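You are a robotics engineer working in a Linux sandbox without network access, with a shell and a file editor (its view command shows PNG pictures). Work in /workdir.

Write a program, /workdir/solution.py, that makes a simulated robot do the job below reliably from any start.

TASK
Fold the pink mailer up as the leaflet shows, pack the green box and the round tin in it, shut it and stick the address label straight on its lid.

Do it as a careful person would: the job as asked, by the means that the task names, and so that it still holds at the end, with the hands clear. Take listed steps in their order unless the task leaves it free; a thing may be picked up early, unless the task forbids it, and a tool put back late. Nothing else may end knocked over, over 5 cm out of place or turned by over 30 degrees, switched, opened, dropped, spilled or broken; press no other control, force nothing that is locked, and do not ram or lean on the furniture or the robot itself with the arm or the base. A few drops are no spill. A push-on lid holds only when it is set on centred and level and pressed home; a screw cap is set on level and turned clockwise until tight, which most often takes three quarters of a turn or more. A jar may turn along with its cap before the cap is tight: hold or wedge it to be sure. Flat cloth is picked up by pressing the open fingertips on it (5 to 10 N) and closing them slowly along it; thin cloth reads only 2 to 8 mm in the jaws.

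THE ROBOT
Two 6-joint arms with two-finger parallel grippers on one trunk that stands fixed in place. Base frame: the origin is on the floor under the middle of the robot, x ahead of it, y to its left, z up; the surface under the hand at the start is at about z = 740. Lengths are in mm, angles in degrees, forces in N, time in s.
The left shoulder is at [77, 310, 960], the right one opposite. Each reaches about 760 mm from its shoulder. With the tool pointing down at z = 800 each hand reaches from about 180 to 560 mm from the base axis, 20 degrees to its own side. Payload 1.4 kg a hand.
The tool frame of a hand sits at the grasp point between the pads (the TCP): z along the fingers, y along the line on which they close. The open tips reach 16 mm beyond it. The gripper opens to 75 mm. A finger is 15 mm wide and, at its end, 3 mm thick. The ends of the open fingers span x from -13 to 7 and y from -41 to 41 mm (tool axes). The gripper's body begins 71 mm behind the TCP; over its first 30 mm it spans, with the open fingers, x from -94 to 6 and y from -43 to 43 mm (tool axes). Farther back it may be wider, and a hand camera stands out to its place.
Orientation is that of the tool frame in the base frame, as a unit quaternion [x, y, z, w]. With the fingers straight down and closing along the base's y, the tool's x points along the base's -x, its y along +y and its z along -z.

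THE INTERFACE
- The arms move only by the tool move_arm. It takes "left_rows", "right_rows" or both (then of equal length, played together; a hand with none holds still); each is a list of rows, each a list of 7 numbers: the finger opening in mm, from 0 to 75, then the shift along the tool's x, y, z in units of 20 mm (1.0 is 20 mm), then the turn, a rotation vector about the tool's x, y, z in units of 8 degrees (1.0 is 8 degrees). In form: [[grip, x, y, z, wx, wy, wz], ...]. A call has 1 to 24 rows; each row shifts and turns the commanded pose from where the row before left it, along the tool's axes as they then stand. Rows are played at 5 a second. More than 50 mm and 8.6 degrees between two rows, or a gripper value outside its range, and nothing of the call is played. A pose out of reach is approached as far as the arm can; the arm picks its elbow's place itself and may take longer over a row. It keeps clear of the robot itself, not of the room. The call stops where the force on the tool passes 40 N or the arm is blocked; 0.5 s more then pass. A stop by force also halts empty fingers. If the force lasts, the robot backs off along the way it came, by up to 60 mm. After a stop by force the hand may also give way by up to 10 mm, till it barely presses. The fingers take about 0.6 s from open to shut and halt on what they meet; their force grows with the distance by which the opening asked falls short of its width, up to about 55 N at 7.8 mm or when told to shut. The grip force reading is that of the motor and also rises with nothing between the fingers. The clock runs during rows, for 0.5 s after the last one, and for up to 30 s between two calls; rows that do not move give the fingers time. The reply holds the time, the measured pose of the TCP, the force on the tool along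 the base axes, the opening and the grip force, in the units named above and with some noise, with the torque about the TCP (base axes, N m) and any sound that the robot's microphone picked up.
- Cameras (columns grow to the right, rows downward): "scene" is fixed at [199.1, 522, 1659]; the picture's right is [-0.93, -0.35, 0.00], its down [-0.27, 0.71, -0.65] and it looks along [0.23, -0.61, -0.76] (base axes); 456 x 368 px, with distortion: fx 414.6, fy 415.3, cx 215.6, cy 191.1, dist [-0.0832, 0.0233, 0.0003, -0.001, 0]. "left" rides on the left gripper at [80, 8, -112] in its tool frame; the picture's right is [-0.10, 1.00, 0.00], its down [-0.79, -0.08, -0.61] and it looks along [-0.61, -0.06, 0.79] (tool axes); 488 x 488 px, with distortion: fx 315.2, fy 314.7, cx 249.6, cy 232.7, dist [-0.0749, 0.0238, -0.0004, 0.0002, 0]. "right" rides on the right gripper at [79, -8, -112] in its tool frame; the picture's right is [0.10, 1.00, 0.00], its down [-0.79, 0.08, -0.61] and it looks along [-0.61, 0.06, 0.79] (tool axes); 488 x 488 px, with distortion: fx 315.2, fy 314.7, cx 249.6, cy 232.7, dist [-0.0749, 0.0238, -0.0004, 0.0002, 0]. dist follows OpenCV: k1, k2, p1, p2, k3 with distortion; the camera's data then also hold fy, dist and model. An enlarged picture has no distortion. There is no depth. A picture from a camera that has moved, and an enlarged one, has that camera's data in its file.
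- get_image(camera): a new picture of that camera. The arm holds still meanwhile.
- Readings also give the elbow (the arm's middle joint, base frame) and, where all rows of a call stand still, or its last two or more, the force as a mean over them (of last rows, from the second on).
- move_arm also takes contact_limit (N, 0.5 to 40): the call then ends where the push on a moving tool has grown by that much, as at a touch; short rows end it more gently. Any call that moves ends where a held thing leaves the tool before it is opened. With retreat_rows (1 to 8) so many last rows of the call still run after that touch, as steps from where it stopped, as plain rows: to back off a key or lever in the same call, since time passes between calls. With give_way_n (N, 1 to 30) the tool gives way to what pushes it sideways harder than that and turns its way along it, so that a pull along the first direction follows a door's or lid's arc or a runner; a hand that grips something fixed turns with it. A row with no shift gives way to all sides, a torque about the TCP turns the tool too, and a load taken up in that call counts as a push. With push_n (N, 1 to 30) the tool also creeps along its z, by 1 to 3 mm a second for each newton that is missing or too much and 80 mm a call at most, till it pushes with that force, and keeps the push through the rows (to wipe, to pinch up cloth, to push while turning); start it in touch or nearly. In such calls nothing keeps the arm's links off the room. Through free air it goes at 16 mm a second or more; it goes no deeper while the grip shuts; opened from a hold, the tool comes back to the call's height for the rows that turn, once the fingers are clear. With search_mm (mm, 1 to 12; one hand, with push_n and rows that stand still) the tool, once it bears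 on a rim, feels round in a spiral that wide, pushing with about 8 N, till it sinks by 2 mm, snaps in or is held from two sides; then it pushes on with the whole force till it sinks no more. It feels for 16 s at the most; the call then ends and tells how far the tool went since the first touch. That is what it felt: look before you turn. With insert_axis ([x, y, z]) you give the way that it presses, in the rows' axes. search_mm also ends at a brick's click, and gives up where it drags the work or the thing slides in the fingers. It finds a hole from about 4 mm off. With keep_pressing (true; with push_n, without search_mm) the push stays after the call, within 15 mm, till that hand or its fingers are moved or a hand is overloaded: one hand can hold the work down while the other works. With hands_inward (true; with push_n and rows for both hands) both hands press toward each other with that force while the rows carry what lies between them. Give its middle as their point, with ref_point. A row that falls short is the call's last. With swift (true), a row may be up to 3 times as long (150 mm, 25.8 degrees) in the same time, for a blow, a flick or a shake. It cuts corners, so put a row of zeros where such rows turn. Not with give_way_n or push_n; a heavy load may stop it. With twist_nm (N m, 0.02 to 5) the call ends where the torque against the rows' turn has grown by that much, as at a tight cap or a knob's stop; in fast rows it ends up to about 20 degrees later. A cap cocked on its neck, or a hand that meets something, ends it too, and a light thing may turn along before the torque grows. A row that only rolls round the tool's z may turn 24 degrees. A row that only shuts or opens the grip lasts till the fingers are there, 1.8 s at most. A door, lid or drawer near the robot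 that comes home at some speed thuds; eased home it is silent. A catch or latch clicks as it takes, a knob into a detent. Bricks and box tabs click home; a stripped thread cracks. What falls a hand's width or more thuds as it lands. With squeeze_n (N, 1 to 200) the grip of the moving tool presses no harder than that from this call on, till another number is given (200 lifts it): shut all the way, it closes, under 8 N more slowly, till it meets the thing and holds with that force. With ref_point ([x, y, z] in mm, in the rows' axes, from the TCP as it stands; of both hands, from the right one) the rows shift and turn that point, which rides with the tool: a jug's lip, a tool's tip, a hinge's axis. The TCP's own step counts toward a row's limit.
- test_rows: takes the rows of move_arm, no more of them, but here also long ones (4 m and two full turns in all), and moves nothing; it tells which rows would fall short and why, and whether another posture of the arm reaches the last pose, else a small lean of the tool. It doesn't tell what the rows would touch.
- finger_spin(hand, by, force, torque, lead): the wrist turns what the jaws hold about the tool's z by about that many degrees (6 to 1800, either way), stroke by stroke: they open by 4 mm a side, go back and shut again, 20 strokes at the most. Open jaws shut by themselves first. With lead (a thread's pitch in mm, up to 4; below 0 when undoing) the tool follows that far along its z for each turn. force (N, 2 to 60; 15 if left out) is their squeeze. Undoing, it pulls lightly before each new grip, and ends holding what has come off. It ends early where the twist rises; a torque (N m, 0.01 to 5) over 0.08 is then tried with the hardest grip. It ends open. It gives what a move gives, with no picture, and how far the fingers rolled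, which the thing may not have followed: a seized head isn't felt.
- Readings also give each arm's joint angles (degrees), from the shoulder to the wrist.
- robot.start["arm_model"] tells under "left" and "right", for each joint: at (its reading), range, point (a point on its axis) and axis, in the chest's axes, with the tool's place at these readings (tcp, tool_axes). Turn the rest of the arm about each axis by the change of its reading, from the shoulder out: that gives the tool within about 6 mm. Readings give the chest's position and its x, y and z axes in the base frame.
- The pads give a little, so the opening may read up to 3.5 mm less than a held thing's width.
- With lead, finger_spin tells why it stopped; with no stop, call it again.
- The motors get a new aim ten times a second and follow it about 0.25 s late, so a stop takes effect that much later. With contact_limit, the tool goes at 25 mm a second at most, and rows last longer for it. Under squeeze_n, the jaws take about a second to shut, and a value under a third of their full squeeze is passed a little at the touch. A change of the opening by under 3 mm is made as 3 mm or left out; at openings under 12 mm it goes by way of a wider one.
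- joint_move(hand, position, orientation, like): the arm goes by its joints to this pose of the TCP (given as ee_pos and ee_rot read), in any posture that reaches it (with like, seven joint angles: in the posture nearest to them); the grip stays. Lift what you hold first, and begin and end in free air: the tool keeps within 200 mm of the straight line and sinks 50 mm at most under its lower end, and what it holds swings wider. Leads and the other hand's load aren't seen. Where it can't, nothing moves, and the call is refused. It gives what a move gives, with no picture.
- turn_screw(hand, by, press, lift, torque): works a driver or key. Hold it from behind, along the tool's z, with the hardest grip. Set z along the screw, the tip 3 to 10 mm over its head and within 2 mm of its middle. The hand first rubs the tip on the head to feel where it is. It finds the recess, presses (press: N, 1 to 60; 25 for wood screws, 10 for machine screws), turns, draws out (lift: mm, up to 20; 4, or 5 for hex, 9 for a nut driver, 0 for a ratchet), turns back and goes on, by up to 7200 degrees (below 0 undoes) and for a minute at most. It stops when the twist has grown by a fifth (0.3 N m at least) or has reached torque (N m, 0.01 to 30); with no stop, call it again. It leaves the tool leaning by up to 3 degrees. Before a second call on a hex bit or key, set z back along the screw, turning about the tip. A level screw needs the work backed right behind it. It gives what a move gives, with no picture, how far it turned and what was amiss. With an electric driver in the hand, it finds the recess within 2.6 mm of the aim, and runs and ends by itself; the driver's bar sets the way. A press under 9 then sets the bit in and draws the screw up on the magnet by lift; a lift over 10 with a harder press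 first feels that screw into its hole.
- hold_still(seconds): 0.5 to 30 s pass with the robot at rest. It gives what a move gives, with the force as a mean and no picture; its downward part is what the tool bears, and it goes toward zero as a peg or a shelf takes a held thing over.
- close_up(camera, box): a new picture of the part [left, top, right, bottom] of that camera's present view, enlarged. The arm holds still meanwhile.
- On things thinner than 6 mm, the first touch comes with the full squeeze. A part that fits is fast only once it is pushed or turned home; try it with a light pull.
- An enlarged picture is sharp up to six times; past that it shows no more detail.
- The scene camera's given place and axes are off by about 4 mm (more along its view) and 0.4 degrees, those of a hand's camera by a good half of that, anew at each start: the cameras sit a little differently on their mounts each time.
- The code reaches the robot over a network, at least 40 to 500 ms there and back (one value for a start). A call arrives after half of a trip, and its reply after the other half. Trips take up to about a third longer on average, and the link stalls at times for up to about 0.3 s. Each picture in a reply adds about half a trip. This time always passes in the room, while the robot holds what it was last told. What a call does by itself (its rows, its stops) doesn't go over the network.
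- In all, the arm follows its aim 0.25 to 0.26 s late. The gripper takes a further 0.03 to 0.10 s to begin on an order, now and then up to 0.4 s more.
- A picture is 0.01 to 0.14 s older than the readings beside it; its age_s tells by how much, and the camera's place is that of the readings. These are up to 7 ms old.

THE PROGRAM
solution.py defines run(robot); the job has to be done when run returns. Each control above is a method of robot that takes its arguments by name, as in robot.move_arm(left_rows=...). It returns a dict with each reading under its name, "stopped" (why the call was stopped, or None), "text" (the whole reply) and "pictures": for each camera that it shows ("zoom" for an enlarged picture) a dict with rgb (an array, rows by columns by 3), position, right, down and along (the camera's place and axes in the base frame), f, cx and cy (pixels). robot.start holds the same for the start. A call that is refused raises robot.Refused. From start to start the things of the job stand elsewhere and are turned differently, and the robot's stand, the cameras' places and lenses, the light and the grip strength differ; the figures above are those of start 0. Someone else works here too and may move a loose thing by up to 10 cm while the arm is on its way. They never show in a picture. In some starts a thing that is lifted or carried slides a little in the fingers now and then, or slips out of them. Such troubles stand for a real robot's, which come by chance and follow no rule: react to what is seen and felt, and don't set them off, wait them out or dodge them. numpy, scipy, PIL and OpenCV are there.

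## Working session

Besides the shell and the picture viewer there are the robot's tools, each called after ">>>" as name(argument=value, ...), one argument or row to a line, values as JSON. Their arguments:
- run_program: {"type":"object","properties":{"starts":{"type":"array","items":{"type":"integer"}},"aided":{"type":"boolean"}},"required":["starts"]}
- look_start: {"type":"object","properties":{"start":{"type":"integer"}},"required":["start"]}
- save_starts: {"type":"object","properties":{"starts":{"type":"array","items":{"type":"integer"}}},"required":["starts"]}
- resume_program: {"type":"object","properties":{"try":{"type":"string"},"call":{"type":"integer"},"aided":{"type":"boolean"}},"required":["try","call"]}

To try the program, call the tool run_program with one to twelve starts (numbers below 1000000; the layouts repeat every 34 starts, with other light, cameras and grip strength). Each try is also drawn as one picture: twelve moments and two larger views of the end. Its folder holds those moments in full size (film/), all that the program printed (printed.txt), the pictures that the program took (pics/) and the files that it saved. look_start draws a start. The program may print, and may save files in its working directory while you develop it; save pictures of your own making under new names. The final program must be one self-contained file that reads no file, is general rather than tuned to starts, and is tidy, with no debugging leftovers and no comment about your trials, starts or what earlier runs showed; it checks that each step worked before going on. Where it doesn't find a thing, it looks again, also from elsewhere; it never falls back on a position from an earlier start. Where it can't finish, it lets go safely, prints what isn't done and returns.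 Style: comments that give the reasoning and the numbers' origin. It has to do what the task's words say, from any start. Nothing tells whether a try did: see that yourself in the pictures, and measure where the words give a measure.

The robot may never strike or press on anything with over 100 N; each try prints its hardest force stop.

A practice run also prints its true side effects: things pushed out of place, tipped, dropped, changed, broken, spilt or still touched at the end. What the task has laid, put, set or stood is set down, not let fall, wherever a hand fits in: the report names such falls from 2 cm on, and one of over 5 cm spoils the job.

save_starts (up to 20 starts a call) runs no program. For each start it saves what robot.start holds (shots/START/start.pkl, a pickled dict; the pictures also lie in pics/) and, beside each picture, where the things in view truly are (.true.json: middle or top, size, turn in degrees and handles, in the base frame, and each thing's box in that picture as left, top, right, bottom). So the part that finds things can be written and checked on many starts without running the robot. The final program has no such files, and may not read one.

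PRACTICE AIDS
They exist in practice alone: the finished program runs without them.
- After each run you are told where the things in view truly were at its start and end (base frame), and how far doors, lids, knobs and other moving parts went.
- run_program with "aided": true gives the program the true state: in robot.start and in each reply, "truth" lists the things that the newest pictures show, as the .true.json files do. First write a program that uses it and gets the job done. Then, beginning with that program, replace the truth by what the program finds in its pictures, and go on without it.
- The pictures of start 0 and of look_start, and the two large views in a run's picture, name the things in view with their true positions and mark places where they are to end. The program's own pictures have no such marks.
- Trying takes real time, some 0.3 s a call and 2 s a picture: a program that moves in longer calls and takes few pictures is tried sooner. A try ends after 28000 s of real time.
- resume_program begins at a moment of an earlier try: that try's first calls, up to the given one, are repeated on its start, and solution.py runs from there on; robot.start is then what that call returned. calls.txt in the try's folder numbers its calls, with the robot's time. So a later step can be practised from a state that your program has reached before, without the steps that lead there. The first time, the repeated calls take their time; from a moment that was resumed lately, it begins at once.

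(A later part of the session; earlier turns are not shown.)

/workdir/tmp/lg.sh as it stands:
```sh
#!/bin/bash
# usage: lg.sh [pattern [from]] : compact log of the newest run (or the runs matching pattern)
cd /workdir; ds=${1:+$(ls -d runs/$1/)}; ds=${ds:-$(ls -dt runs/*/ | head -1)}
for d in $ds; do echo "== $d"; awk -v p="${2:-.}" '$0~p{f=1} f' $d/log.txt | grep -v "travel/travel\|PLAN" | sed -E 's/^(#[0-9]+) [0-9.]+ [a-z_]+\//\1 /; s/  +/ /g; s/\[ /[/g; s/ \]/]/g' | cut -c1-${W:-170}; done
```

View /workdir/runs/094_start107/film.png

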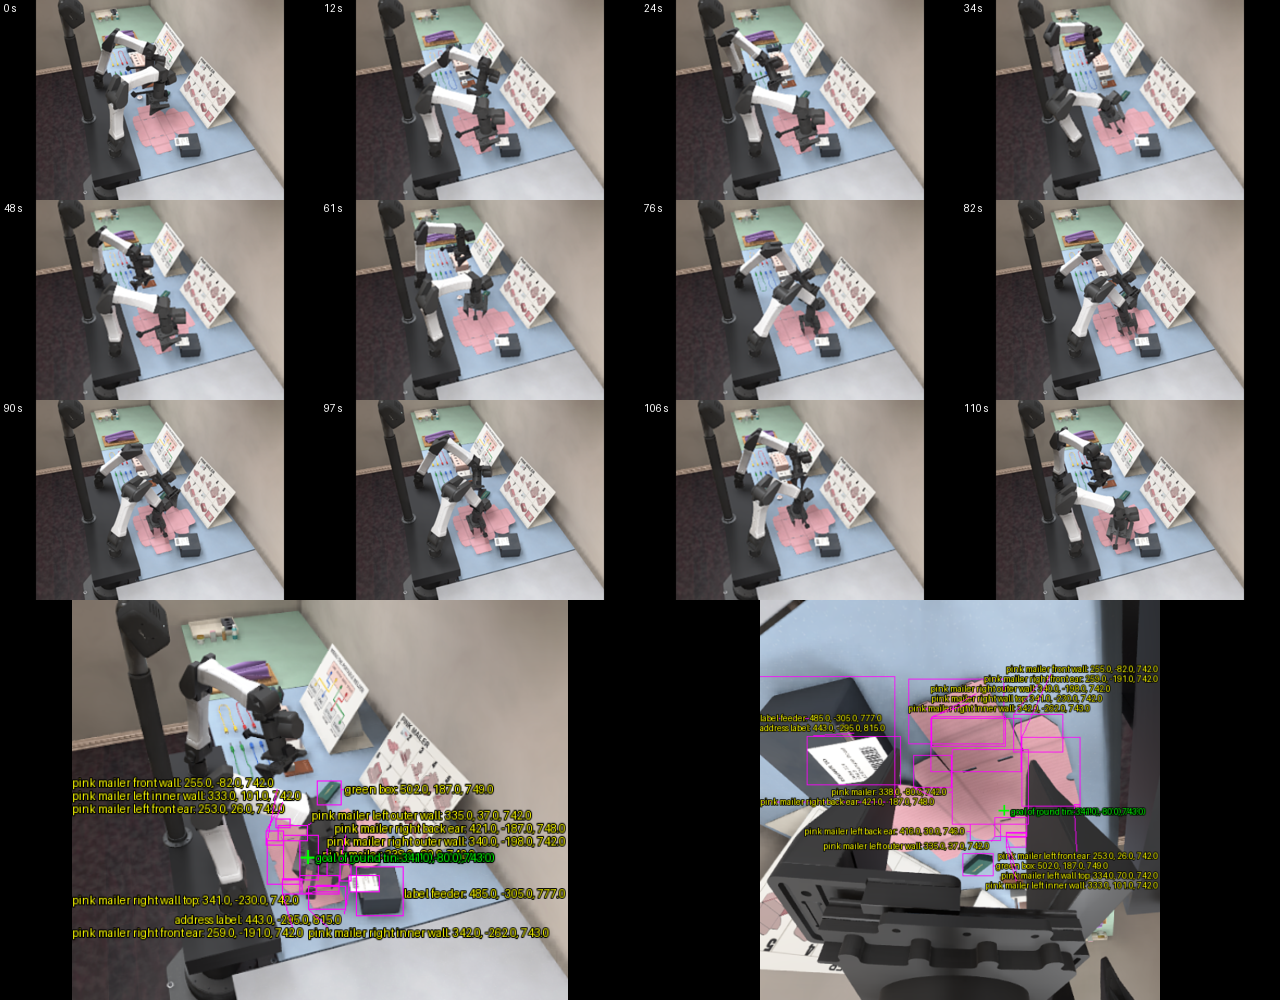

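```bash
cd /workdir; for s in 107 111 116 119 124 133 130; do W=150 tmp/lg.sh "094*$s" 'LOOK' | grep -A3 "lift_lid [LR]10" | head -3; done; grep -h "ck0" runs/094*/log.txt; W=150 tmp/lg.sh "094*128" 'ck0' | head -24; grep PLAN runs/094*128/log.txt; ls runs/094_start133; sed -n 66,69p runs/094_start133/calls.txt | cut -c1-300
```

```text
#67 lift_lid R10 at [74.8 -90.3 -2.1] d [-2.8 2.5 0.1] r [0.5 0.7 0.1] F [3.4 -0.2 20.8] 
#68 lift_lid R2 at [73.2 -90.3 -2.3] d [-4.4 2.5 -0.1] r [0.6 1.1 0.1] F [0.2 -1. 21.4] w 70.5 
#69 lift_lid R6 at [71.3 -89.1 7.7] d [-2.2 3.1 -2.] r [0.9 0.7 0.7] F [1.5 0.5 17.7] w 66.7 
#77 lift_lid R10 at [76.2 -91.6 -1.8] d [-1.4 1.2 0.4] r [0.8 0.6 -0.1] F [-0.3 -0.1 21.3] 
#78 lift_lid R2 at [76.7 -91.2 -1.4] d [-0.9 1.6 0.8] r [0.9 0.6 -0.2] F [1. -0.1 21.9] w 68.8 
#79 lift_lid R6 at [74.2 -89.8 8.8] d [0.7 2.4 -0.9] r [0.7 0.1 0.9] F [2.3 0. 18.3] w 67.6 
#67 lift_lid R10 at [76. -92.5 -1.7] d [-1.6 0.3 0.5] r [-0. 0.5 0.3] F [-0.4 -0.5 21.3] 
#68 lift_lid R2 at [74. -92.7 -2.2] d [-3.6 0.1 0.] r [0.1 0.6 0.2] F [0.2 0.7 21.5] w 70.4 
#69 lift_lid R6 at [72.4 -91.3 8.8] d [-1.1 0.9 -0.9] r [0. 0.4 0.9] F [1.9 1.5 16.9] w 69.6 
#79 lift_lid L10 at [76.3 92. 1.1] d [-1.3 -0.8 3.3] r [-0.2 0.4 -0.2] F [2.2 0.5 22.9] 
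#80 lift_lid L2 at [76.5 91.3 1.5] d [-1.1 -1.5 3.7] r [-0.2 0.4 -0.2] F [4.2 1.2 21.5] w 66.8 
#81 lift_lid L6 at [74.9 93.5 11.8] d [1.4 1.3 2.1] r [0.5 -0.6 -0.3] F [1.7 -0.2 19.5] w 62.4 
#67 lift_lid R10 at [75.9 -93.3 -1.5] d [-1.7 -0.5 0.7] r [-0.2 0.4 0.1] F [1.1 0.9 22.9] 
#68 lift_lid R2 at [75.6 -93.2 -0.8] d [-2. -0.4 1.4] r [-0.1 0.5 0.1] F [0.8 0.4 21.9] w 70.6 
#69 lift_lid R6 at [72.5 -91.8 9.6] d [-1. 0.5 -0.1] r [0. 0.4 0.7] F [2.6 4.5 16.6] w 69.8 
#67 lift_lid R10 at [75.9 -92.2 -1.6] d [-1.7 0.6 0.6] r [0.2 0.2 -0.2] F [0. -3. 22.] 
#68 lift_lid R2 at [77.6 -93.1 -1.6] d [0. -0.3 0.6] r [0.5 0.4 -0.5] F [-2.5 -3.8 22.6] w 67.1 
#69 lift_lid R6 at [69.4 -90.6 6.2] d [-4.1 1.6 -3.5] r [0.6 0.5 -0.4] F [2.7 4. 17.2] w 45.5 
#67 lift_lid R10 at [74.8 -92.4 -2.9] d [-2.8 0.4 -0.7] r [0.3 1. -0.1] F [-7. 0.5 20.7] 
#68 lift_lid R2 at [76.2 -91.6 -2.9] d [-1.4 1.2 -0.7] r [0. 0.7 0.1] F [0.9 -0.2 21.7] w 63.4 
#69 lift_lid R6 at [71.1 -91.3 6.] d [-2.4 1. -3.7] r [0.1 0.5 0.1] F [3.8 1.8 15.7] w 48.2 
#57 58.2 ===== ck0 @56 raising the back wall
#57 67.6 ===== ck0 @56 raising the back wall
#57 58.9 ===== ck0 @56 raising the back wall
#57 74.6 ===== ck0 @56 raising the back wall
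#57 74.9 ===== ck0 @56 raising the back wall
#57 78.2 ===== ck0 @56 raising the back wall
#57 63.4 ===== ck0 @56 raising the back wall
#57 83.5 ===== ck0 @56 raising the back wall
== runs/094_start128/
#57 78.2 ===== ck0 @56 raising the back wall
#59 hold_base R3 at [2.8 -55.3 16.8] d [-2.2 -0.3 -2.] r [-0. 0.4 0.1] F [1.5 -0.7 1.4] w 50.0 
#60 hold_base R6 at [2.2 -54.6 1.2] d [-2.8 0.4 -3.5] r [-0. 0.4 0.2] F [4.3 -0.6 10.9] w 50.0 
#61 lay_out R2 at [-1. -58.9 1.3] d [-6. -3.9 -3.5] r [-0.5 0.9 -0.] F [3.5 3. 9.1] w 50.2 
#62 haul R8 at [-71.7 -107.2 1.] d [-7.8 -1.1 -3.7] r [-0.7 1.1 0.6] F [5.2 2.2 7.1] w 50.0 
#63 haul R1 at [-78.4 -106.9 2.] d [-22.3 -1.7 -2.8] r [-0.3 4.4 -0.5] F [2.3 2.8 11.3] w 49.9 
#64 haul R2 at [-69.7 -107.2 2.7] d [-28.1 -2.7 -2.1] r [-0.3 5.6 -0.6] F [-1.5 0.3 11.2] w 49.9 
#65 haul R1 at [-63.9 -107.7 2.3] d [-28.1 -4.2 -2.4] r [-0.3 5.7 -0.8] F [-6.7 1.4 11.3] w 49.9 
#66 let_go R11 at [12.2 -89.6 96.8] d [-0.8 -3.7 -0.2] r [0. -0.2 -0.2] F [-1.9 0.2 -1.6] w 50.0 
#70 LOOK r true [402.1 -5.7 31.5] tilt 0 | moved [-2.8 -7.7 6.2] | err [2.8 7.7 -6.2] {} 0.0s
#72 hold_base R3 at [1.4 -52.8 15.8] d [-3.6 2.2 -2.9] r [-0.2 0.5 -0.1] F [-2.7 -0.2 1.5] w 50.0 
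#73 hold_base R6 at [1.1 -53.7 0.9] d [-3.9 1.3 -3.9] r [0.3 0.8 0.3] F [-1.5 0.4 9.] w 50.0 
#74 lay_out R2 at [-0.3 -50.4 1.4] d [-5.3 4.6 -3.4] r [0.6 1.5 0.3] F [2. -0.6 9.2] w 50.3 
#75 haul R2 at [-9. -43. 1.9] d [-2.5 4.9 -2.8] r [0.5 0.9 0.9] F [7.2 -0.8 5.8] w 50.2 
#76 haul R1 at [-8.8 -44.7 1.4] d [-4.8 8.1 -3.4] r [0.6 1.3 0.8] F [-0. 0.4 8.9] w 50.2 
#77 let_go R11 at [3.9 -78.2 98.3] d [0.7 0.1 1.2] r [-0.1 -0.4 0.1] F [6.4 2.4 -1.4] w 50.0 
#81 LOOK r true [395.1 -6.7 28.5] tilt 0 | moved [-4.2 -4.9 5.] | err [4.2 4.9 -5.] {} 0.0s
#85 LOOK r true [395.1 -6.7 28.5] tilt 0 | moved [0. 0. -0.] | err [0. 0. 0.] {} 0.0s
#87 lift_lid L3 at [182.1 121.2 34.5] d [2.5 1.1 0.1] r [-0.1 -0.3 0.] F [-2.5 1. 1.7] w 59.0 
 ! travel: the right hand has no free way to [508. -51. 793.]
 PRINT raising the back wall: the right hand has no free way to [508. -51. 793.]
#92 LOOK l true [395.1 -6.7 28.5] tilt 0 | moved [0. 0. 0.] | err [0. 0. 0.] {} 0.0s
===== FAILED raising the back wall
   PLAN [411.6  53.2  37.5] -> [402. -20.  20.] cost 58 () 0.4s
   PLAN [411.6  53.2  37.5] -> [392.  87.   7.] cost 104 () 0.4s
   PLAN [411.6  53.2  37.5] -> [402. -20.  20.] cost 58 ('green box', 'tin') 0.3s
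   PLAN [411.6  53.2  37.5] -> [388.   84.5   8. ] cost 94 ('green box', 'tin') 0.3s
   PLAN [402.1  -5.7  31.5] -> [398.   0.  20.] cost 44 () 0.4s
   PLAN [402.1  -5.7  31.5] -> [392.  87.   7.] cost 88 () 0.4s
   PLAN [402.1  -5.7  31.5] -> [398.   0.  20.] cost 44 ('green box', 'tin') 0.3s
   PLAN [402.1  -5.7  31.5] -> [388.   84.5   8. ] cost 78 ('green box', 'tin') 0.3s
calls.txt
ck0.npy
ck0.pkl
film
film.png
lags.pkl
log.txt
look0061.pkl
look0092.pkl
pics
printed.txt
solution.py
66 98.4 s move_arm
67 101.3 s move_arm
68 108.1 s move_arm
69 110.2 s move_arm
```

```bash
cd /workdir; wc -l src/*; cat mk.sh; cat src/k_job.py
```

```text
   202 src/a_core.py
    70 src/b_shape.py
   140 src/c_model.py
   140 src/d_see.py
   153 src/e_hands.py
    27 src/f_calibrate.py
   118 src/g_bench.py
   171 src/h_ways.py
   169 src/i_worker.py
   104 src/j_planner.py
   588 src/k_job.py
   173 src/z_dev.py
  2055 total
#!/bin/bash
# usage: mk.sh < experiment   : solution.py = src + dev aids + experiment
cd /workdir; cat > tmp/exp.py; cat src/[a-y]_*.py src/z_dev.py tmp/exp.py > solution.py; python3 -m py_compile solution.py


# ---------------------------------------------------------------------------- the job

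def overbent(back):
    return on_lid(back, 0, press=4, bend=np.interp(back, [70, 140], [180, 320]))


def back_needs(side, back):
    down, leaning = pinch(20)
    holds = [on_base("back", 16)] + ([down, leaning[-1]] if back < 10 else [])
    work = [under_wing(max(back, 12), 0).off(0, 32, 2), under_wing(max(back, 12)), under_wing(max(back, 45)), under_wing(76, 1, 30)]
    return [(OTHER[side], at) for at in holds] + [(side, at) for at in work]


def overbend_needs(side):
    return [(OTHER[side], on_base("lid", 12))] + [(side, at) for at in (on_lid(78, 0), overbent(100), overbent(140))]


def pressing_front(force):
    at = before_front(136, 0)
    return touch(at.tip - at.grip / 2 * at.R[:, 1], at.R, at.grip, -1, force * along(-65))


def front_needs(side):
    holds = [on_lid(62, 0).off(0, 0, 36), on_lid(62, 0), on_base("front", 22)]
    work = [before_front(30, 0).off(-28, 0, 0, out=out) for out in (50, 0)] + [pressing_front(28)]
    return [(OTHER[side], at) for at in holds] + [(side, at) for at in work]


def ear_needs(side, mailer):
    work = [behind_flap(ear, mailer, angle, 2) for ear in ("back ear", "front ear") for angle in (0, 140)]
    return [(OTHER[side], on_front(0, 5))] + [(side, at) for at in work + [at.off(0, 35, 25) for at in work[::2]]]


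UNDER_FLAP = under_side(11, 121, 24, 48, 56, pitch=15)


def beside_lid(back, lid):
    """The way in from the side to the leaning lid."""
    astride = on_lid(back, 60, lid).but(R=held(90, 45, -2)).off(8, 0, 0)
    return [astride.off(0, 80, 25), astride]


def side_needs(side, mailer):
    work = [UNDER_FLAP.off(0, 38, 4), UNDER_FLAP, on_side(28, 70, 0, 4), on_side(90, 0, 0, -3, 19), ROLL_UP[1], ROLL_UP[-1], ROLL_IN[3], on_roll(21, 0, 12)]
    holds = [on_front(0, 5)] + (beside_lid(68, 68) + [on_lid(92, 0, press=7)] if mailer.folds["back"] < 82 else [])
    return [(OTHER[side], at) for at in holds] + [(side, at) for at in work]


def in_box(name, z, grip, pitch):
    """The green box goes in across the middle and is pushed back; the tin goes in before it."""
    return At((2, 0, z), held(90, pitch, 6), grip) if name == "green box" else At((-18, 0, z), held(180, pitch), grip)


def pack_needs():
    return [("left", in_box(name, z, 60, pitch)) for name, pitch in zip(LOOSE, (0, 20)) for z in (5, 100)]


def on_top(u, v, z=0.0, press=0.0, grip=26):
    return At((u, v, LID_TOP + z), held(90, 6), grip, (0, 0, -press))


LID_TOP = 58.5
TUCK_PITCH = {"left": 30, "right": 15}  # the left hand only holds the tuck, and reaches farther when tipped


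def shut_needs():
    wings = [behind_flap("wing", None, angle, 3) for angle in (0, 152)]
    right = [on_tuck(74, 0, 6, 1), SHUTTING[0][-1], SHUTTING[2][-1], SHUTTING[-1][-1], at_label(13, LID_TOP + 3, 0), at_label(-20, LID_TOP + 14, 12)]
    both = [(side, at) for side in SIDES for at in wings + [wings[0].off(0, 35, 22), on_tuck(0, 0, 6, pitch=TUCK_PITCH[side])]]
    return both + [("right", at) for at in right] + [("left", on_top(18, 0, press=8))]


class Job(Planner):
    TRIES = 4

    def __init__(self, robot):
        super().__init__(robot)
        self.holds = dict.fromkeys(SIDES)

    def at(self, side, at):
        return at.into(side, self.mailer.origin, self.mailer.yaw)

    def move(self, side, way, speed=120, **options):
        """Plays a way that is given for the left hand in the mailer's axes."""
        self.go(side, [self.at(side, at) for at in way], speed, **options)

    def reach(self, side, way, speed=120, **options):
        """Like move, but from wherever the hand is."""
        self.travel(side, self.at(side, way[0]))
        self.move(side, way[1:], speed, **options)

    def fold(self, side, name):
        return self.mailer.folds[name if name in PANELS else f"{side} {name}"]

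    def expect(self, side, folds):
        self.mailer = self.mailer.folded({name if name in PANELS else f"{side} {name}": angle for name, angle in folds.items()})

    def look(self, side, az=125):
        self.face(side, self.mailer.at(20, 0, 30), az, 15, distance=400)
        self.measure([self.hands.view(side)])

    # ------------------------------------------------------------------------ holding

    def let_go(self, side):
        if self.holds[side]:
            here = self.hands.goal[side]
            wide = here.grip if here.grip > 20 else 36
            leaving = [here.off(0, 0, 10, out=20, grip=wide), here.off(0, 0, 15, out=80, grip=wide)]
            if self.holds[side] == "tuck":
                leaving = [here.off(*self.mailer.R @ [0, 62 * SIGN[side], 18], grip=wide)]
            self.go(side, [here.off(), here.off(grip=wide)] + leaving, squeeze_n=200)
            self.holds[side] = None

    def hold_base(self, side, at):
        self.let_go(side)
        self.reach(side, [at.off(0, 0, 25, out=50), at.off(0, 0, 14)])
        self.holds[side] = "base"
        self.move(side, [at.off(0, 0, -1), at], 40)

    def hold_front(self, side):
        if self.holds[side] != "front":
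            self.let_go(side)
            angle = min(self.fold(side, "front"), 90) - 2
            self.reach(side, [on_front(30, 0, angle).off(out=75), on_front(30, 0, angle)])
            self.holds[side] = "front"
            self.move(side, [on_front(20, 0, angle), on_front(0, 0, angle), on_front(0, 5), on_front(0, 5)], squeeze_n=200)
            self.expect(side, {"front": 88})
            if not 0.8 < self.hands.width(side) < 5:
                raise Failed("the front wall is not in the jaws")

    def hold_lid(self, side):
        """Takes the lid from the side, and draws it nearly upright."""
        self.let_go(side)
        back = min(self.fold(side, "back"), 84)
        self.reach(side, beside_lid(back, back + self.fold(side, "lid")))
        self.holds[side] = "lid"
        self.move(side, [on_lid(min(back + 6, 90), 30).but(R=held(90, 45, -6))] + [on_lid(min(back + 14, 90), 0)] * 2, squeeze_n=200)
        if not 0.8 < self.hands.width(side) < 5:
            raise Failed("the lid is not in the jaws")

    def hold_tuck(self, side):
        if self.holds[side] != "tuck":
            self.let_go(side)
            holding = on_tuck(0, 0, 6, pitch=TUCK_PITCH[side])
            astride = At((self.mailer.spot("tuck", 251, 26) - self.mailer.origin) @ self.mailer.R, holding.R, 40)
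            self.reach(side, [astride.off(0, 62, 14), astride])
            self.holds[side] = "tuck"
            self.move(side, [astride.but(grip=0)] * 3 + [holding], squeeze_n=200)
            self.expect(side, {"lid": 90 - self.fold(side, "back"), "tuck": 0})
            if not 0.8 < self.hands.width(side) < 5:
                raise Failed("the tuck flap is not in the jaws")

    def stand_by(self, side):
        """Takes a hand out of the other one's way."""
        self.let_go(side)
        if SIGN[side] * (self.hands.goal[side].tip - self.mailer.origin) @ self.mailer.R[:, 1] < 190:
            self.face(side, self.mailer.at(0, SIGN[side] * 160, 0), 120, 15)

    # ------------------------------------------------------------------------ making room

    def find(self, name):
        """Looks at a thing from near by, and all round the bench if it is not where it was seen last."""
        side, last = "right" if name == "label" else "left", self.bench.blocks.get(name)
        targets = [vec(x, SIGN[side] * y, TABLE) for x, y in ((470, 260), (600, 200), (330, 300), (560, 380), (450, 100), (380, 450))]
        targets = ([last.centre] if last else []) + targets
        for _ in range(10):
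            if not targets:
                break
            target = targets.pop(0)
            self.face(side, target, 170, 12, distance=330)
            view = self.hands.view(side)
            block = spot(view, colour_masks(view, self.table[side]), name)
            if block and block.misfit < 1.5:
                self.bench.note(name, block)
                if norm(block.centre - target) < 40:
                    return block
                targets.insert(0, block.centre)
        raise Failed(f"the {name} is nowhere to be seen")

    def slide(self, name, room):
        if any(self.holds.values()):
            self.recover()
        self.stand_by("right")
        block = self.find(name)
        at, shift = self.best_slide(name, room)
        self.travel("left", at.off(0, 0, 40))
        self.go("left", [at.off(0, 0, 10)])
        self.go("left", [at.off(), at], 40)
        # The soft arm trails by about a centimetre under the thing's friction.
        shift = shift + 8 * unit(shift)
        self.go("left", [at.but(tip=at.tip + shift)], 70)
        here = self.hands.pose("left")[0]
        self.go("left", [at.but(tip=here).off(0, 0, 8), at.but(tip=here).off(0, 0, 50)])
        block.centre[:2] = here[:2]
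        self.find(name)

    def choose(self, options, first=None):
        """Of several ways to do a piece of work, {hand: needs}, the best one and the place for it;
        `first` tells what each needs where the mailer is now. Loose things in the way are slid aside."""
        def best(skip):
            plans = [(side, *self.best_place(needs, skip)) for side, needs in options.items()]
            return min([(cost + self.cost_here(first[side] if first else [], skip), side, place) for side, place, cost in plans])

        for _ in range(3):
            cost, side, place = best(())
            if cost < 40:
                break
            freed, other, there = best(LOOSE)
            if freed > cost - 25:
                break
            room = self.room(there, options[other])
            self.slide(min((name for name in LOOSE if name in self.bench.blocks), key=lambda name: self.bench.blocks[name].gap(room)), room)
        return side, place

    def lay_out(self):
        """Gives the hand that is to lift the lid. If neither can where the blank lies, it is dragged.
        The fingertips slip on it by about a third of the way, so that may take several goes."""
        for _ in range(4):
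            options = {side: back_needs(side, self.fold(side, "back")) for side in SIDES}
            cost, side = min((self.cost_here(needs), side) for side, needs in options.items())
            if cost < 45:
                break
            hold = on_base("back", 10)
            side, place = self.choose(options, {side: [(OTHER[side], hold)] for side in SIDES})
            if norm(place - self.mailer.place) > 1:
                holder = OTHER[side]
                self.stand_by(side)
                self.hold_base(holder, hold)
                start, goal = self.at(holder, hold), hold.into(holder, *level(place))
                drag = 4 * unit(goal.tip - start.tip)
                self.go(holder, [start.but(push=start.push + drag)])
                self.haul(holder, goal.but(push=goal.push + drag), 60, 5)
                self.mailer = self.mailer.placed(*(0.7 * place + 0.3 * self.mailer.place))
                self.let_go(holder)
                self.look(holder)
        return side

    def shift(self, side, hold, place):
        """Moves the mailer, which the hand holds in this way, just clear of the table. Tells whether it did."""
        if norm(place - self.mailer.place) < 1:
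            return False
        self.move(side, [hold.off(0, 0, 2)])
        self.mailer = self.mailer.placed(*place)
        self.move(side, [hold.off(0, 0, 2)] * 3, 80)
        return True

    def carry(self, side, needs):
        """The hand takes the front wall, and carries the mailer to where the work can be done."""
        place = self.choose({side: needs})[1]
        self.stand_by(OTHER[side])
        self.hold_front(side)
        if self.shift(side, on_front(0), place):
            self.move(side, [on_front(0, 5)])

    # ------------------------------------------------------------------------ folding

    def lift_lid(self, side):
        """One hand gets a finger under the lid's wing, raises lid and back wall, and takes hold of the lid."""
        holder, start = OTHER[side], min(max(self.fold(side, "back"), 12), 70)
        under = under_wing(start, 0)
        self.reach(side, [under.off(0, 40, 50), under.off(0, 32, 2)])
        if self.fold(side, "back") < 10:
            down, leaning = pinch(20)
            self.reach(holder, [down.off(0, 0, 55), down.off(0, 0, 28)], squeeze_n=200)
            self.move(holder, [down.off(0, 0, 14)], 40)
            self.holds[holder] = "edge"
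            self.move(holder, [down.off(0, 0, 2), down], 40)
            self.move(holder, [down.but(grip=30)] * 2, squeeze_n=7)
            self.move(holder, leaning, 40)
            self.peek()
        self.holds[side] = "lid"
        self.move(side, [under.off(0, 14, 0), under, under_wing(start + 2, 0)], 60)
        if self.holds[holder]:
            self.move(holder, [leaning[-1].but(grip=75)] * 2, squeeze_n=200)
        self.peek()
        self.hold_base(holder, on_base("back", 16))
        self.peek()
        self.move(side, [under_wing(back) for back in np.r_[np.arange(start + 2, 76, 4), 76]], 60)
        self.peek()
        inside = under_wing(76, 1, 30)
        self.haul(side, self.at(side, inside.but(push=inside.push - [0, 2, 0])), 60, 6)
        self.peek()
        self.move(side, [on_lid(77, 20, 85, bend=110).off(-10, 0, 0)] + [on_lid(78, 0, 84, bend=110)] * 4, 60)
        if not 0.8 < self.hands.width(side) < 5:
            raise Failed("the lid is not in the jaws")

    def raise_back(self):
        side = self.lay_out()
        holder = OTHER[side]
        self.let_go(holder)
        self.look(holder, 110)
        self.lift_lid(side)
        self.move(side, [overbent(82)] * 5 + [on_lid(70, 0, 78)], 60)
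        self.peek()
        self.expect(side, {"back": 66, "lid": 12})
        self.stand_by(holder)
        place = self.choose({side: overbend_needs(side)})[1]
        if not self.holds[side]:
            return
        self.shift(side, on_lid(66, 0, 78), place)
        self.look(holder)
        self.hold_base(holder, on_base("lid", 12))
        self.move(side, [overbent(back) for back in range(70, 141, 10)], 80)
        self.hands.wait(12)
        self.peek()
        self.move(side, [on_lid(back, 0, press=2, bend=4 * (back - 70)) for back in (125, 110, 95, 80)] + [on_lid(76, 0, 78), on_lid(74, 50, 76)], 80)
        self.let_go(side)
        self.let_go(holder)
        self.expect(side, {"back": 68, "lid": 0})
        self.look(side, 110)

    def raise_front(self):
        back, lid, front = (self.mailer.folds[name] for name in ("back", "lid", "front"))
        side, place = self.choose({side: front_needs(side) for side in SIDES},
                                  {side: [(OTHER[side], at) for at in beside_lid(back, back + lid)] for side in SIDES})
        holder, start = OTHER[side], max(front, 30)
        self.stand_by(side)
        self.hold_lid(holder)
        # Lifted by its lid, the mailer sags by some 5 degrees; a finger then fits under the front wall.
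        level_hold = on_lid(back - 3, 0, back + lid - 6)
        lifted = level_hold.off(0, 0, max(36 - 57.5 * sind(front), 3))
        self.move(holder, [on_lid(82, 0).off(0, 0, 15)], 80)
        self.mailer = self.mailer.placed(*place)
        self.move(holder, [lifted] * 2, 80)
        self.peek()
        clear = before_front(start, 0).off(-np.interp(start, [30, 55], [28, 7]), 0, 0)
        self.reach(side, [clear.off(out=50), clear, before_front(start, 0, 1)], 80)
        self.holds[side] = "edge"
        self.move(holder, [level_hold, level_hold.but(grip=50)], 60)
        self.peek()
        self.hold_base(holder, on_base("front", 22))
        self.peek()

        def against(angle):
            return before_front(angle, np.interp(angle, [30, 50, 90, 135], [2.5, 4, 5, 6]))

        self.move(side, [against(angle) for angle in np.arange(start, 134, 5)] + [against(136)], 60)
        self.peek()
        self.move(side, [pressing_front(force) for force in (12, 20, 28, 28)])
        self.hands.wait(10)
        self.peek()
        leaving = [before_front(angle, 0) for angle in (95, 80, 70)]
        self.move(side, [against(angle) for angle in (136, 125, 110)] + leaving + [leaving[-1].off(0, 0, 50)], 60)
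        self.holds[side] = None
        self.expect(side, {"front": 85})
        self.let_go(holder)
        self.look(side, 150)

    def sweep(self, side, flap, most, force, seconds):
        """Sweeps an ear or a wing inward with the shut fingers."""
        start = max(self.fold(side, flap), 0)
        behind = behind_flap(flap, self.mailer, start, gap=11)
        self.reach(side, [behind.off(0, 35, 70), behind.off(0, 35, 22), behind])
        self.holds[side] = "edge"
        angles = [start + 5] + [angle for angle in np.linspace(15, most, 9) if angle > start + 8]
        self.move(side, [behind_flap(flap, self.mailer, angle, np.interp(angle - start, [0, 30, 135], [0.5, 0.8 * force, force])) for angle in angles], 60)
        self.hands.wait(seconds)
        leaving = [behind_flap(flap, self.mailer, angle) for angle in (120, 100, 80, 65)]
        self.move(side, leaving + [leaving[-1].off(0, 45, 25), leaving[-1].off(0, 60, 75)], 80)
        self.holds[side] = None
        self.expect(side, {flap: 85})

    def fold_ears(self, side):
        self.carry(OTHER[side], ear_needs(side, self.mailer))
        self.look(side)
        for ear, most in (("back ear", 145), ("front ear", 140)):
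            if self.fold(side, ear) < 70:
                self.sweep(side, ear, most, 2, 6)
                self.look(side)

    def bend_side(self, side):
        """Lifts the side flap and bends the two creases of the wall's top."""
        holder = OTHER[side]
        self.carry(holder, side_needs(side, self.mailer))
        self.look(side, 160)
        if self.fold(side, "outer") < 25:
            # With the mailer lifted, a finger fits under the flap.
            held_down = self.hands.goal[holder]
            self.reach(side, [UNDER_FLAP.off(0, 38, 74), UNDER_FLAP.off(0, 38, 4)])
            self.go(holder, [held_down.off(0, 0, 33)])
            self.holds[side] = "edge"
            self.move(side, [UNDER_FLAP], 60)
            self.go(holder, [held_down.off(), held_down], 50)
            self.move(side, [under_side(outer, 121, 24, 46, 44, 1.5) for outer in (20, 32, 44)] + [under_side(45, WALL, -2, 45, 40, 1.5)], 80)
            outer = 45
        else:
            outer = min(self.fold(side, "outer"), 70)
            self.reach(side, [on_side(outer, 0, 44).off(out=85), on_side(outer, 0, 36)], 80)
            self.holds[side] = "edge"
        self.move(side, [on_side(outer, 0, 0)] * 4, squeeze_n=30)
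        self.move(side, [on_side(38, 30, 0, 3), on_side(28, 70, 0, 4), on_side(50, 40, 0, -1), on_side(70, 20, 0, -2, 19), on_side(90, 0, 0, -3, 19)], 70)
        self.move(side, [on_side(70, 15, 0), on_side(50, 28, 0), on_side(50, 28, 30), on_side(50, 28, 30).off(out=75)], squeeze_n=200)
        self.holds[side] = None
        self.expect(side, {"outer": 46, "top": 30})
        self.look(side, 160)

    def roll_side(self, side):
        holder = OTHER[side]
        self.carry(holder, side_needs(side, self.mailer))
        # The back ear goes into the wall only with the back wall upright; the first wall then keeps it so.
        if self.fold(side, "back") < 82:
            self.let_go(holder)
            self.look(holder)
            self.hold_lid(holder)
            self.move(holder, [on_lid(92, 0, press=7)], 50)
            self.expect(side, {"back": 90, "lid": 0})
        self.look(side, 160)
        self.reach(side, ROLL_UP, 80)
        self.holds[side] = "wall"
        self.move(side, ROLL_IN[:4], 50)
        self.move(side, ROLL_IN[4:] + [on_roll(16, 0)] * 2, squeeze_n=50)
        # A light grip slides down the walls and takes the inner one's tabs home.
        self.move(side, [on_roll(16, 22), on_roll(26, 22)])
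        self.move(side, [on_roll(26, 0)] * 5, squeeze_n=6)
        self.move(side, [on_roll(21, 0, 12)] * 2, 30)
        self.move(side, [on_roll(21, 26), on_roll(90, 26).off(-6, 0, 0)], squeeze_n=200)
        self.holds[side] = None
        self.expect(side, {"outer": 90, "top": 85, "inner": 95, "back ear": 90, "front ear": 90})
        self.let_go(holder)
        self.look(side, 160)

    # ------------------------------------------------------------------------ packing and shutting

    def pack(self, name):
        if self.best_place(pack_needs())[1] != self.place_costs(self.mailer.place[None], pack_needs(), ())[0]:
            self.carry("right", pack_needs())
        self.stand_by("right")
        self.find(name)
        for _ in range(2):
            if self.best_grip(name)[2] > 45:
                self.slide(name, self.outline(self.mailer.place))
        self.look("left")
        block = self.find(name)
        grip, pitch, _ = self.best_grip(name)
        self.travel("left", grip.off(0, 0, 70))
        self.go("left", [grip.off(0, 0, 26), grip], 80)
        self.go("left", [grip.but(grip=0)] * 5, squeeze_n=15)
        self.holds["left"] = name
        if not 36 < self.hands.width("left") < 47:
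            raise Failed(f"the {name} is not in the jaws")
        del self.bench.blocks[name]
        self.go("left", [grip.off(0, 0, 70, grip=0)])
        self.load["left"] = balls((np.outer([-0.5, 0, 0.5], rz(block.yaw)[:, 0]) * (block.size[0] - block.size[1]) + 5 * UP) @ grip.R + TIP * UP, 24)
        self.reach("left", [in_box(name, 105, 0, pitch), in_box(name, 30, 0, pitch), in_box(name, 7, 0, pitch)], 80)
        self.load["left"] = np.zeros((0, 4))
        if self.hands.width("left") < 36:
            raise Failed(f"the {name} slipped out")
        self.move("left", [in_box(name, 7, 56, pitch)] * 3 + [in_box(name, 32, 56, pitch)], squeeze_n=200)
        if name == "green box":
            stick = At((-28, 0, 10), held(90), 0)
            self.move("left", [in_box(name, 32, 0, pitch), stick.off(0, 0, 22), stick])
            self.move("left", [At((5, 0, 10), held(90, 0, 8), 0, (2, 0, 0))], 60)
            self.move("left", [stick.off(18, 0, 2), stick.off(18, 0, 90)])
        else:
            self.move("left", [in_box(name, 100, 56, pitch)])
        self.holds["left"] = None
        self.packed.add(name)
        self.look("left")

    def fold_wing(self, side):
        holder = OTHER[side]
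        if self.holds[holder] != "tuck":
            self.stand_by(side)
            self.look(holder)
            self.hold_tuck(holder)
        self.look(side)
        self.sweep(side, "wing", 152, 3, 4)
        self.look(side)

    def bend_tuck(self):
        self.stand_by("left")
        self.hold_tuck("right")
        self.move("right", [on_tuck(tuck, 0, 6, min(tuck / 16, 1)) for tuck in (8, 16, 30, 45, 60, 74)], 60)
        self.hands.wait(4)
        self.move("right", [on_tuck(60, 0, 3, 0.5), on_tuck(45, 0), on_tuck(45, 30), on_tuck(45, 30).off(out=40)], 80)
        self.holds["right"] = None
        self.expect("right", {"tuck": 43})
        self.look("right", 110)

    def shut(self):
        self.stand_by("left")
        lid, tuck = self.fold("right", "lid") + self.fold("right", "back") - 90, self.fold("right", "tuck")
        self.reach("right", [over_ridge(lid, tuck, 5, 60).off(0, 0, 30), over_ridge(lid, tuck, 2, 60).off(0, 0, 4)], 80)
        self.holds["right"] = "ridge"
        for way in SHUTTING:
            self.move("right", way, 40)
        self.hands.wait(3)
        self.move("right", [SHUTTING[-1][-1].off(0, 0, z) for z in (0, 25, 70)], 60)
        self.holds["right"] = None
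        self.expect("right", {"lid": 90, "tuck": 90, "left wing": 90, "right wing": 90})
        self.look("right", 110)

    def stick_label(self):
        self.stand_by("left")
        label = self.find("label")

        def at_feeder(depth, z, grip, lean):
            return at_label(depth, z, grip, lean).into("right", label.centre, label.yaw)

        def on_mailer(depth, z, grip, lean=60):
            return at_label(depth + 1, LID_TOP + z, grip, lean)

        # The flatter the hand lies the less it bends the label, but the nearer its wrist comes to the stand.
        lean = min((60, 52, 45, 40), key=lambda lean: self.strain("right", at_feeder(-22, 2, 30, lean), ("label", "feeder")) - lean / 2)
        self.travel("right", at_feeder(-24, 25, 30, lean))
        self.go("right", [at_feeder(-22, 2, 30, lean), at_feeder(12, 2, 30, lean)], 60)
        self.go("right", [at_feeder(12, 3, grip, lean) for grip in (15, 0, 0)], squeeze_n=200)
        self.go("right", [at_feeder(8, 25, 0, lean), at_feeder(-5, 70, 0, lean)], 50)
        self.reach("right", [on_mailer(12, 85, 0), on_mailer(25, 50, 0), on_mailer(24, 38, 0)], 50)
        self.move("right", [on_mailer(17, 22, 0), on_mailer(13, 8, 0), on_mailer(12, 3, 0)], 40)
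        # The glue holds on to the lower finger, so the other hand keeps the label down while that one leaves.
        self.reach("left", [on_top(18, 50, 80), on_top(18, 0, 25)])
        self.move("left", [on_top(18, 0), on_top(18, 0, press=8)], 40)
        self.move("right", [on_mailer(15, 8, 12)] * 3, 40)
        self.move("right", [on_mailer(4, 9, 12), on_mailer(-8, 10, 12), on_mailer(-20, 14, 12), on_mailer(-25, 50, 12, 50)], 30)
        self.stand_by("right")
        for v in (0, 19, -19):
            self.move("left", [on_top(18, v, 12), on_top(22, v), on_top(22, v, press=4), on_top(-22, v, press=4), on_top(-22, v), on_top(-22, v, 12)], 60)
        self.move("left", [on_top(-10, 0, 70)])
        self.labelled = True
        self.look("left")

    # ------------------------------------------------------------------------ all of it

    def look_round(self):
        sights = self.learn_arms()[0]
        views = [view for view, _ in sights]
        self.table = {side: table_colour([view for view in views if view.side == side]) for side in SIDES}
        for side in SIDES:
            for x, y, az, pitch in ((560, 250, 165, 22), (430, 330, 180, 5)):
                self.face(side, vec(x, SIGN[side] * y, TABLE), az, pitch, distance=400)
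                views.append(self.hands.view(side))
        masks = [colour_masks(view, self.table[view.side]) for view in views]
        things = {}
        for name in THINGS:
            found = [block for block in (spot(view, mask, name) for view, mask in zip(views, masks)) if block]
            if found:
                things[name] = min(found, key=lambda block: block.misfit + block.range / 300)
        self.bench = survey(views, masks, self.mailer, things)
        self.packed, self.labelled = set(), False

    def insist(self, what, done, attempt, *args):
        """Tries a step until the pictures show it done."""
        for _ in range(self.TRIES):
            if done():
                return
            try:
                attempt(*args)
            except Failed as why:
                print(f"{what}: {why}")
                self.recover()
        if not done():
            raise Failed(what)

    def recover(self):
        for side in SIDES:
            with suppress(Failed):
                self.let_go(side)
            self.holds[side], self.load[side] = None, np.zeros((0, 4))
        self.stand_by("right")
        self.look("left")

    def steps(self):
        fold = self.fold
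        yield "raising the back wall", lambda: fold("left", "back") > 55, self.raise_back
        yield "raising the front wall", lambda: fold("left", "front") > 78, self.raise_front
        for side in SIDES:
            yield f"folding the {side} ears in", lambda: min(fold(side, "back ear"), fold(side, "front ear")) >= 70, self.fold_ears, side
        for side in SIDES[::-1]:
            yield f"bending the {side} flap", lambda: fold(side, "outer") > 30 and fold(side, "top") + fold(side, "inner") > 12, self.bend_side, side
            yield f"rolling the {side} wall", lambda: fold(side, "outer") > 82, self.roll_side, side
        for name in LOOSE:
            yield f"packing the {name}", lambda: name in self.packed, self.pack, name
        yield "placing the mailer", lambda: self.ready, self.make_ready
        for side in SIDES[::-1]:
            yield f"folding the {side} wing in", lambda: fold(side, "wing") > 82, self.fold_wing, side
        yield "bending the tuck flap", lambda: fold("right", "tuck") > 35, self.bend_tuck
        yield "shutting the lid", lambda: fold("right", "back") + fold("right", "lid") > 174, self.shut
        yield "sticking the label on", lambda: self.labelled, self.stick_label

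    ready = False

    def make_ready(self):
        self.carry("right", shut_needs())
        self.let_go("right")
        self.ready = True
```

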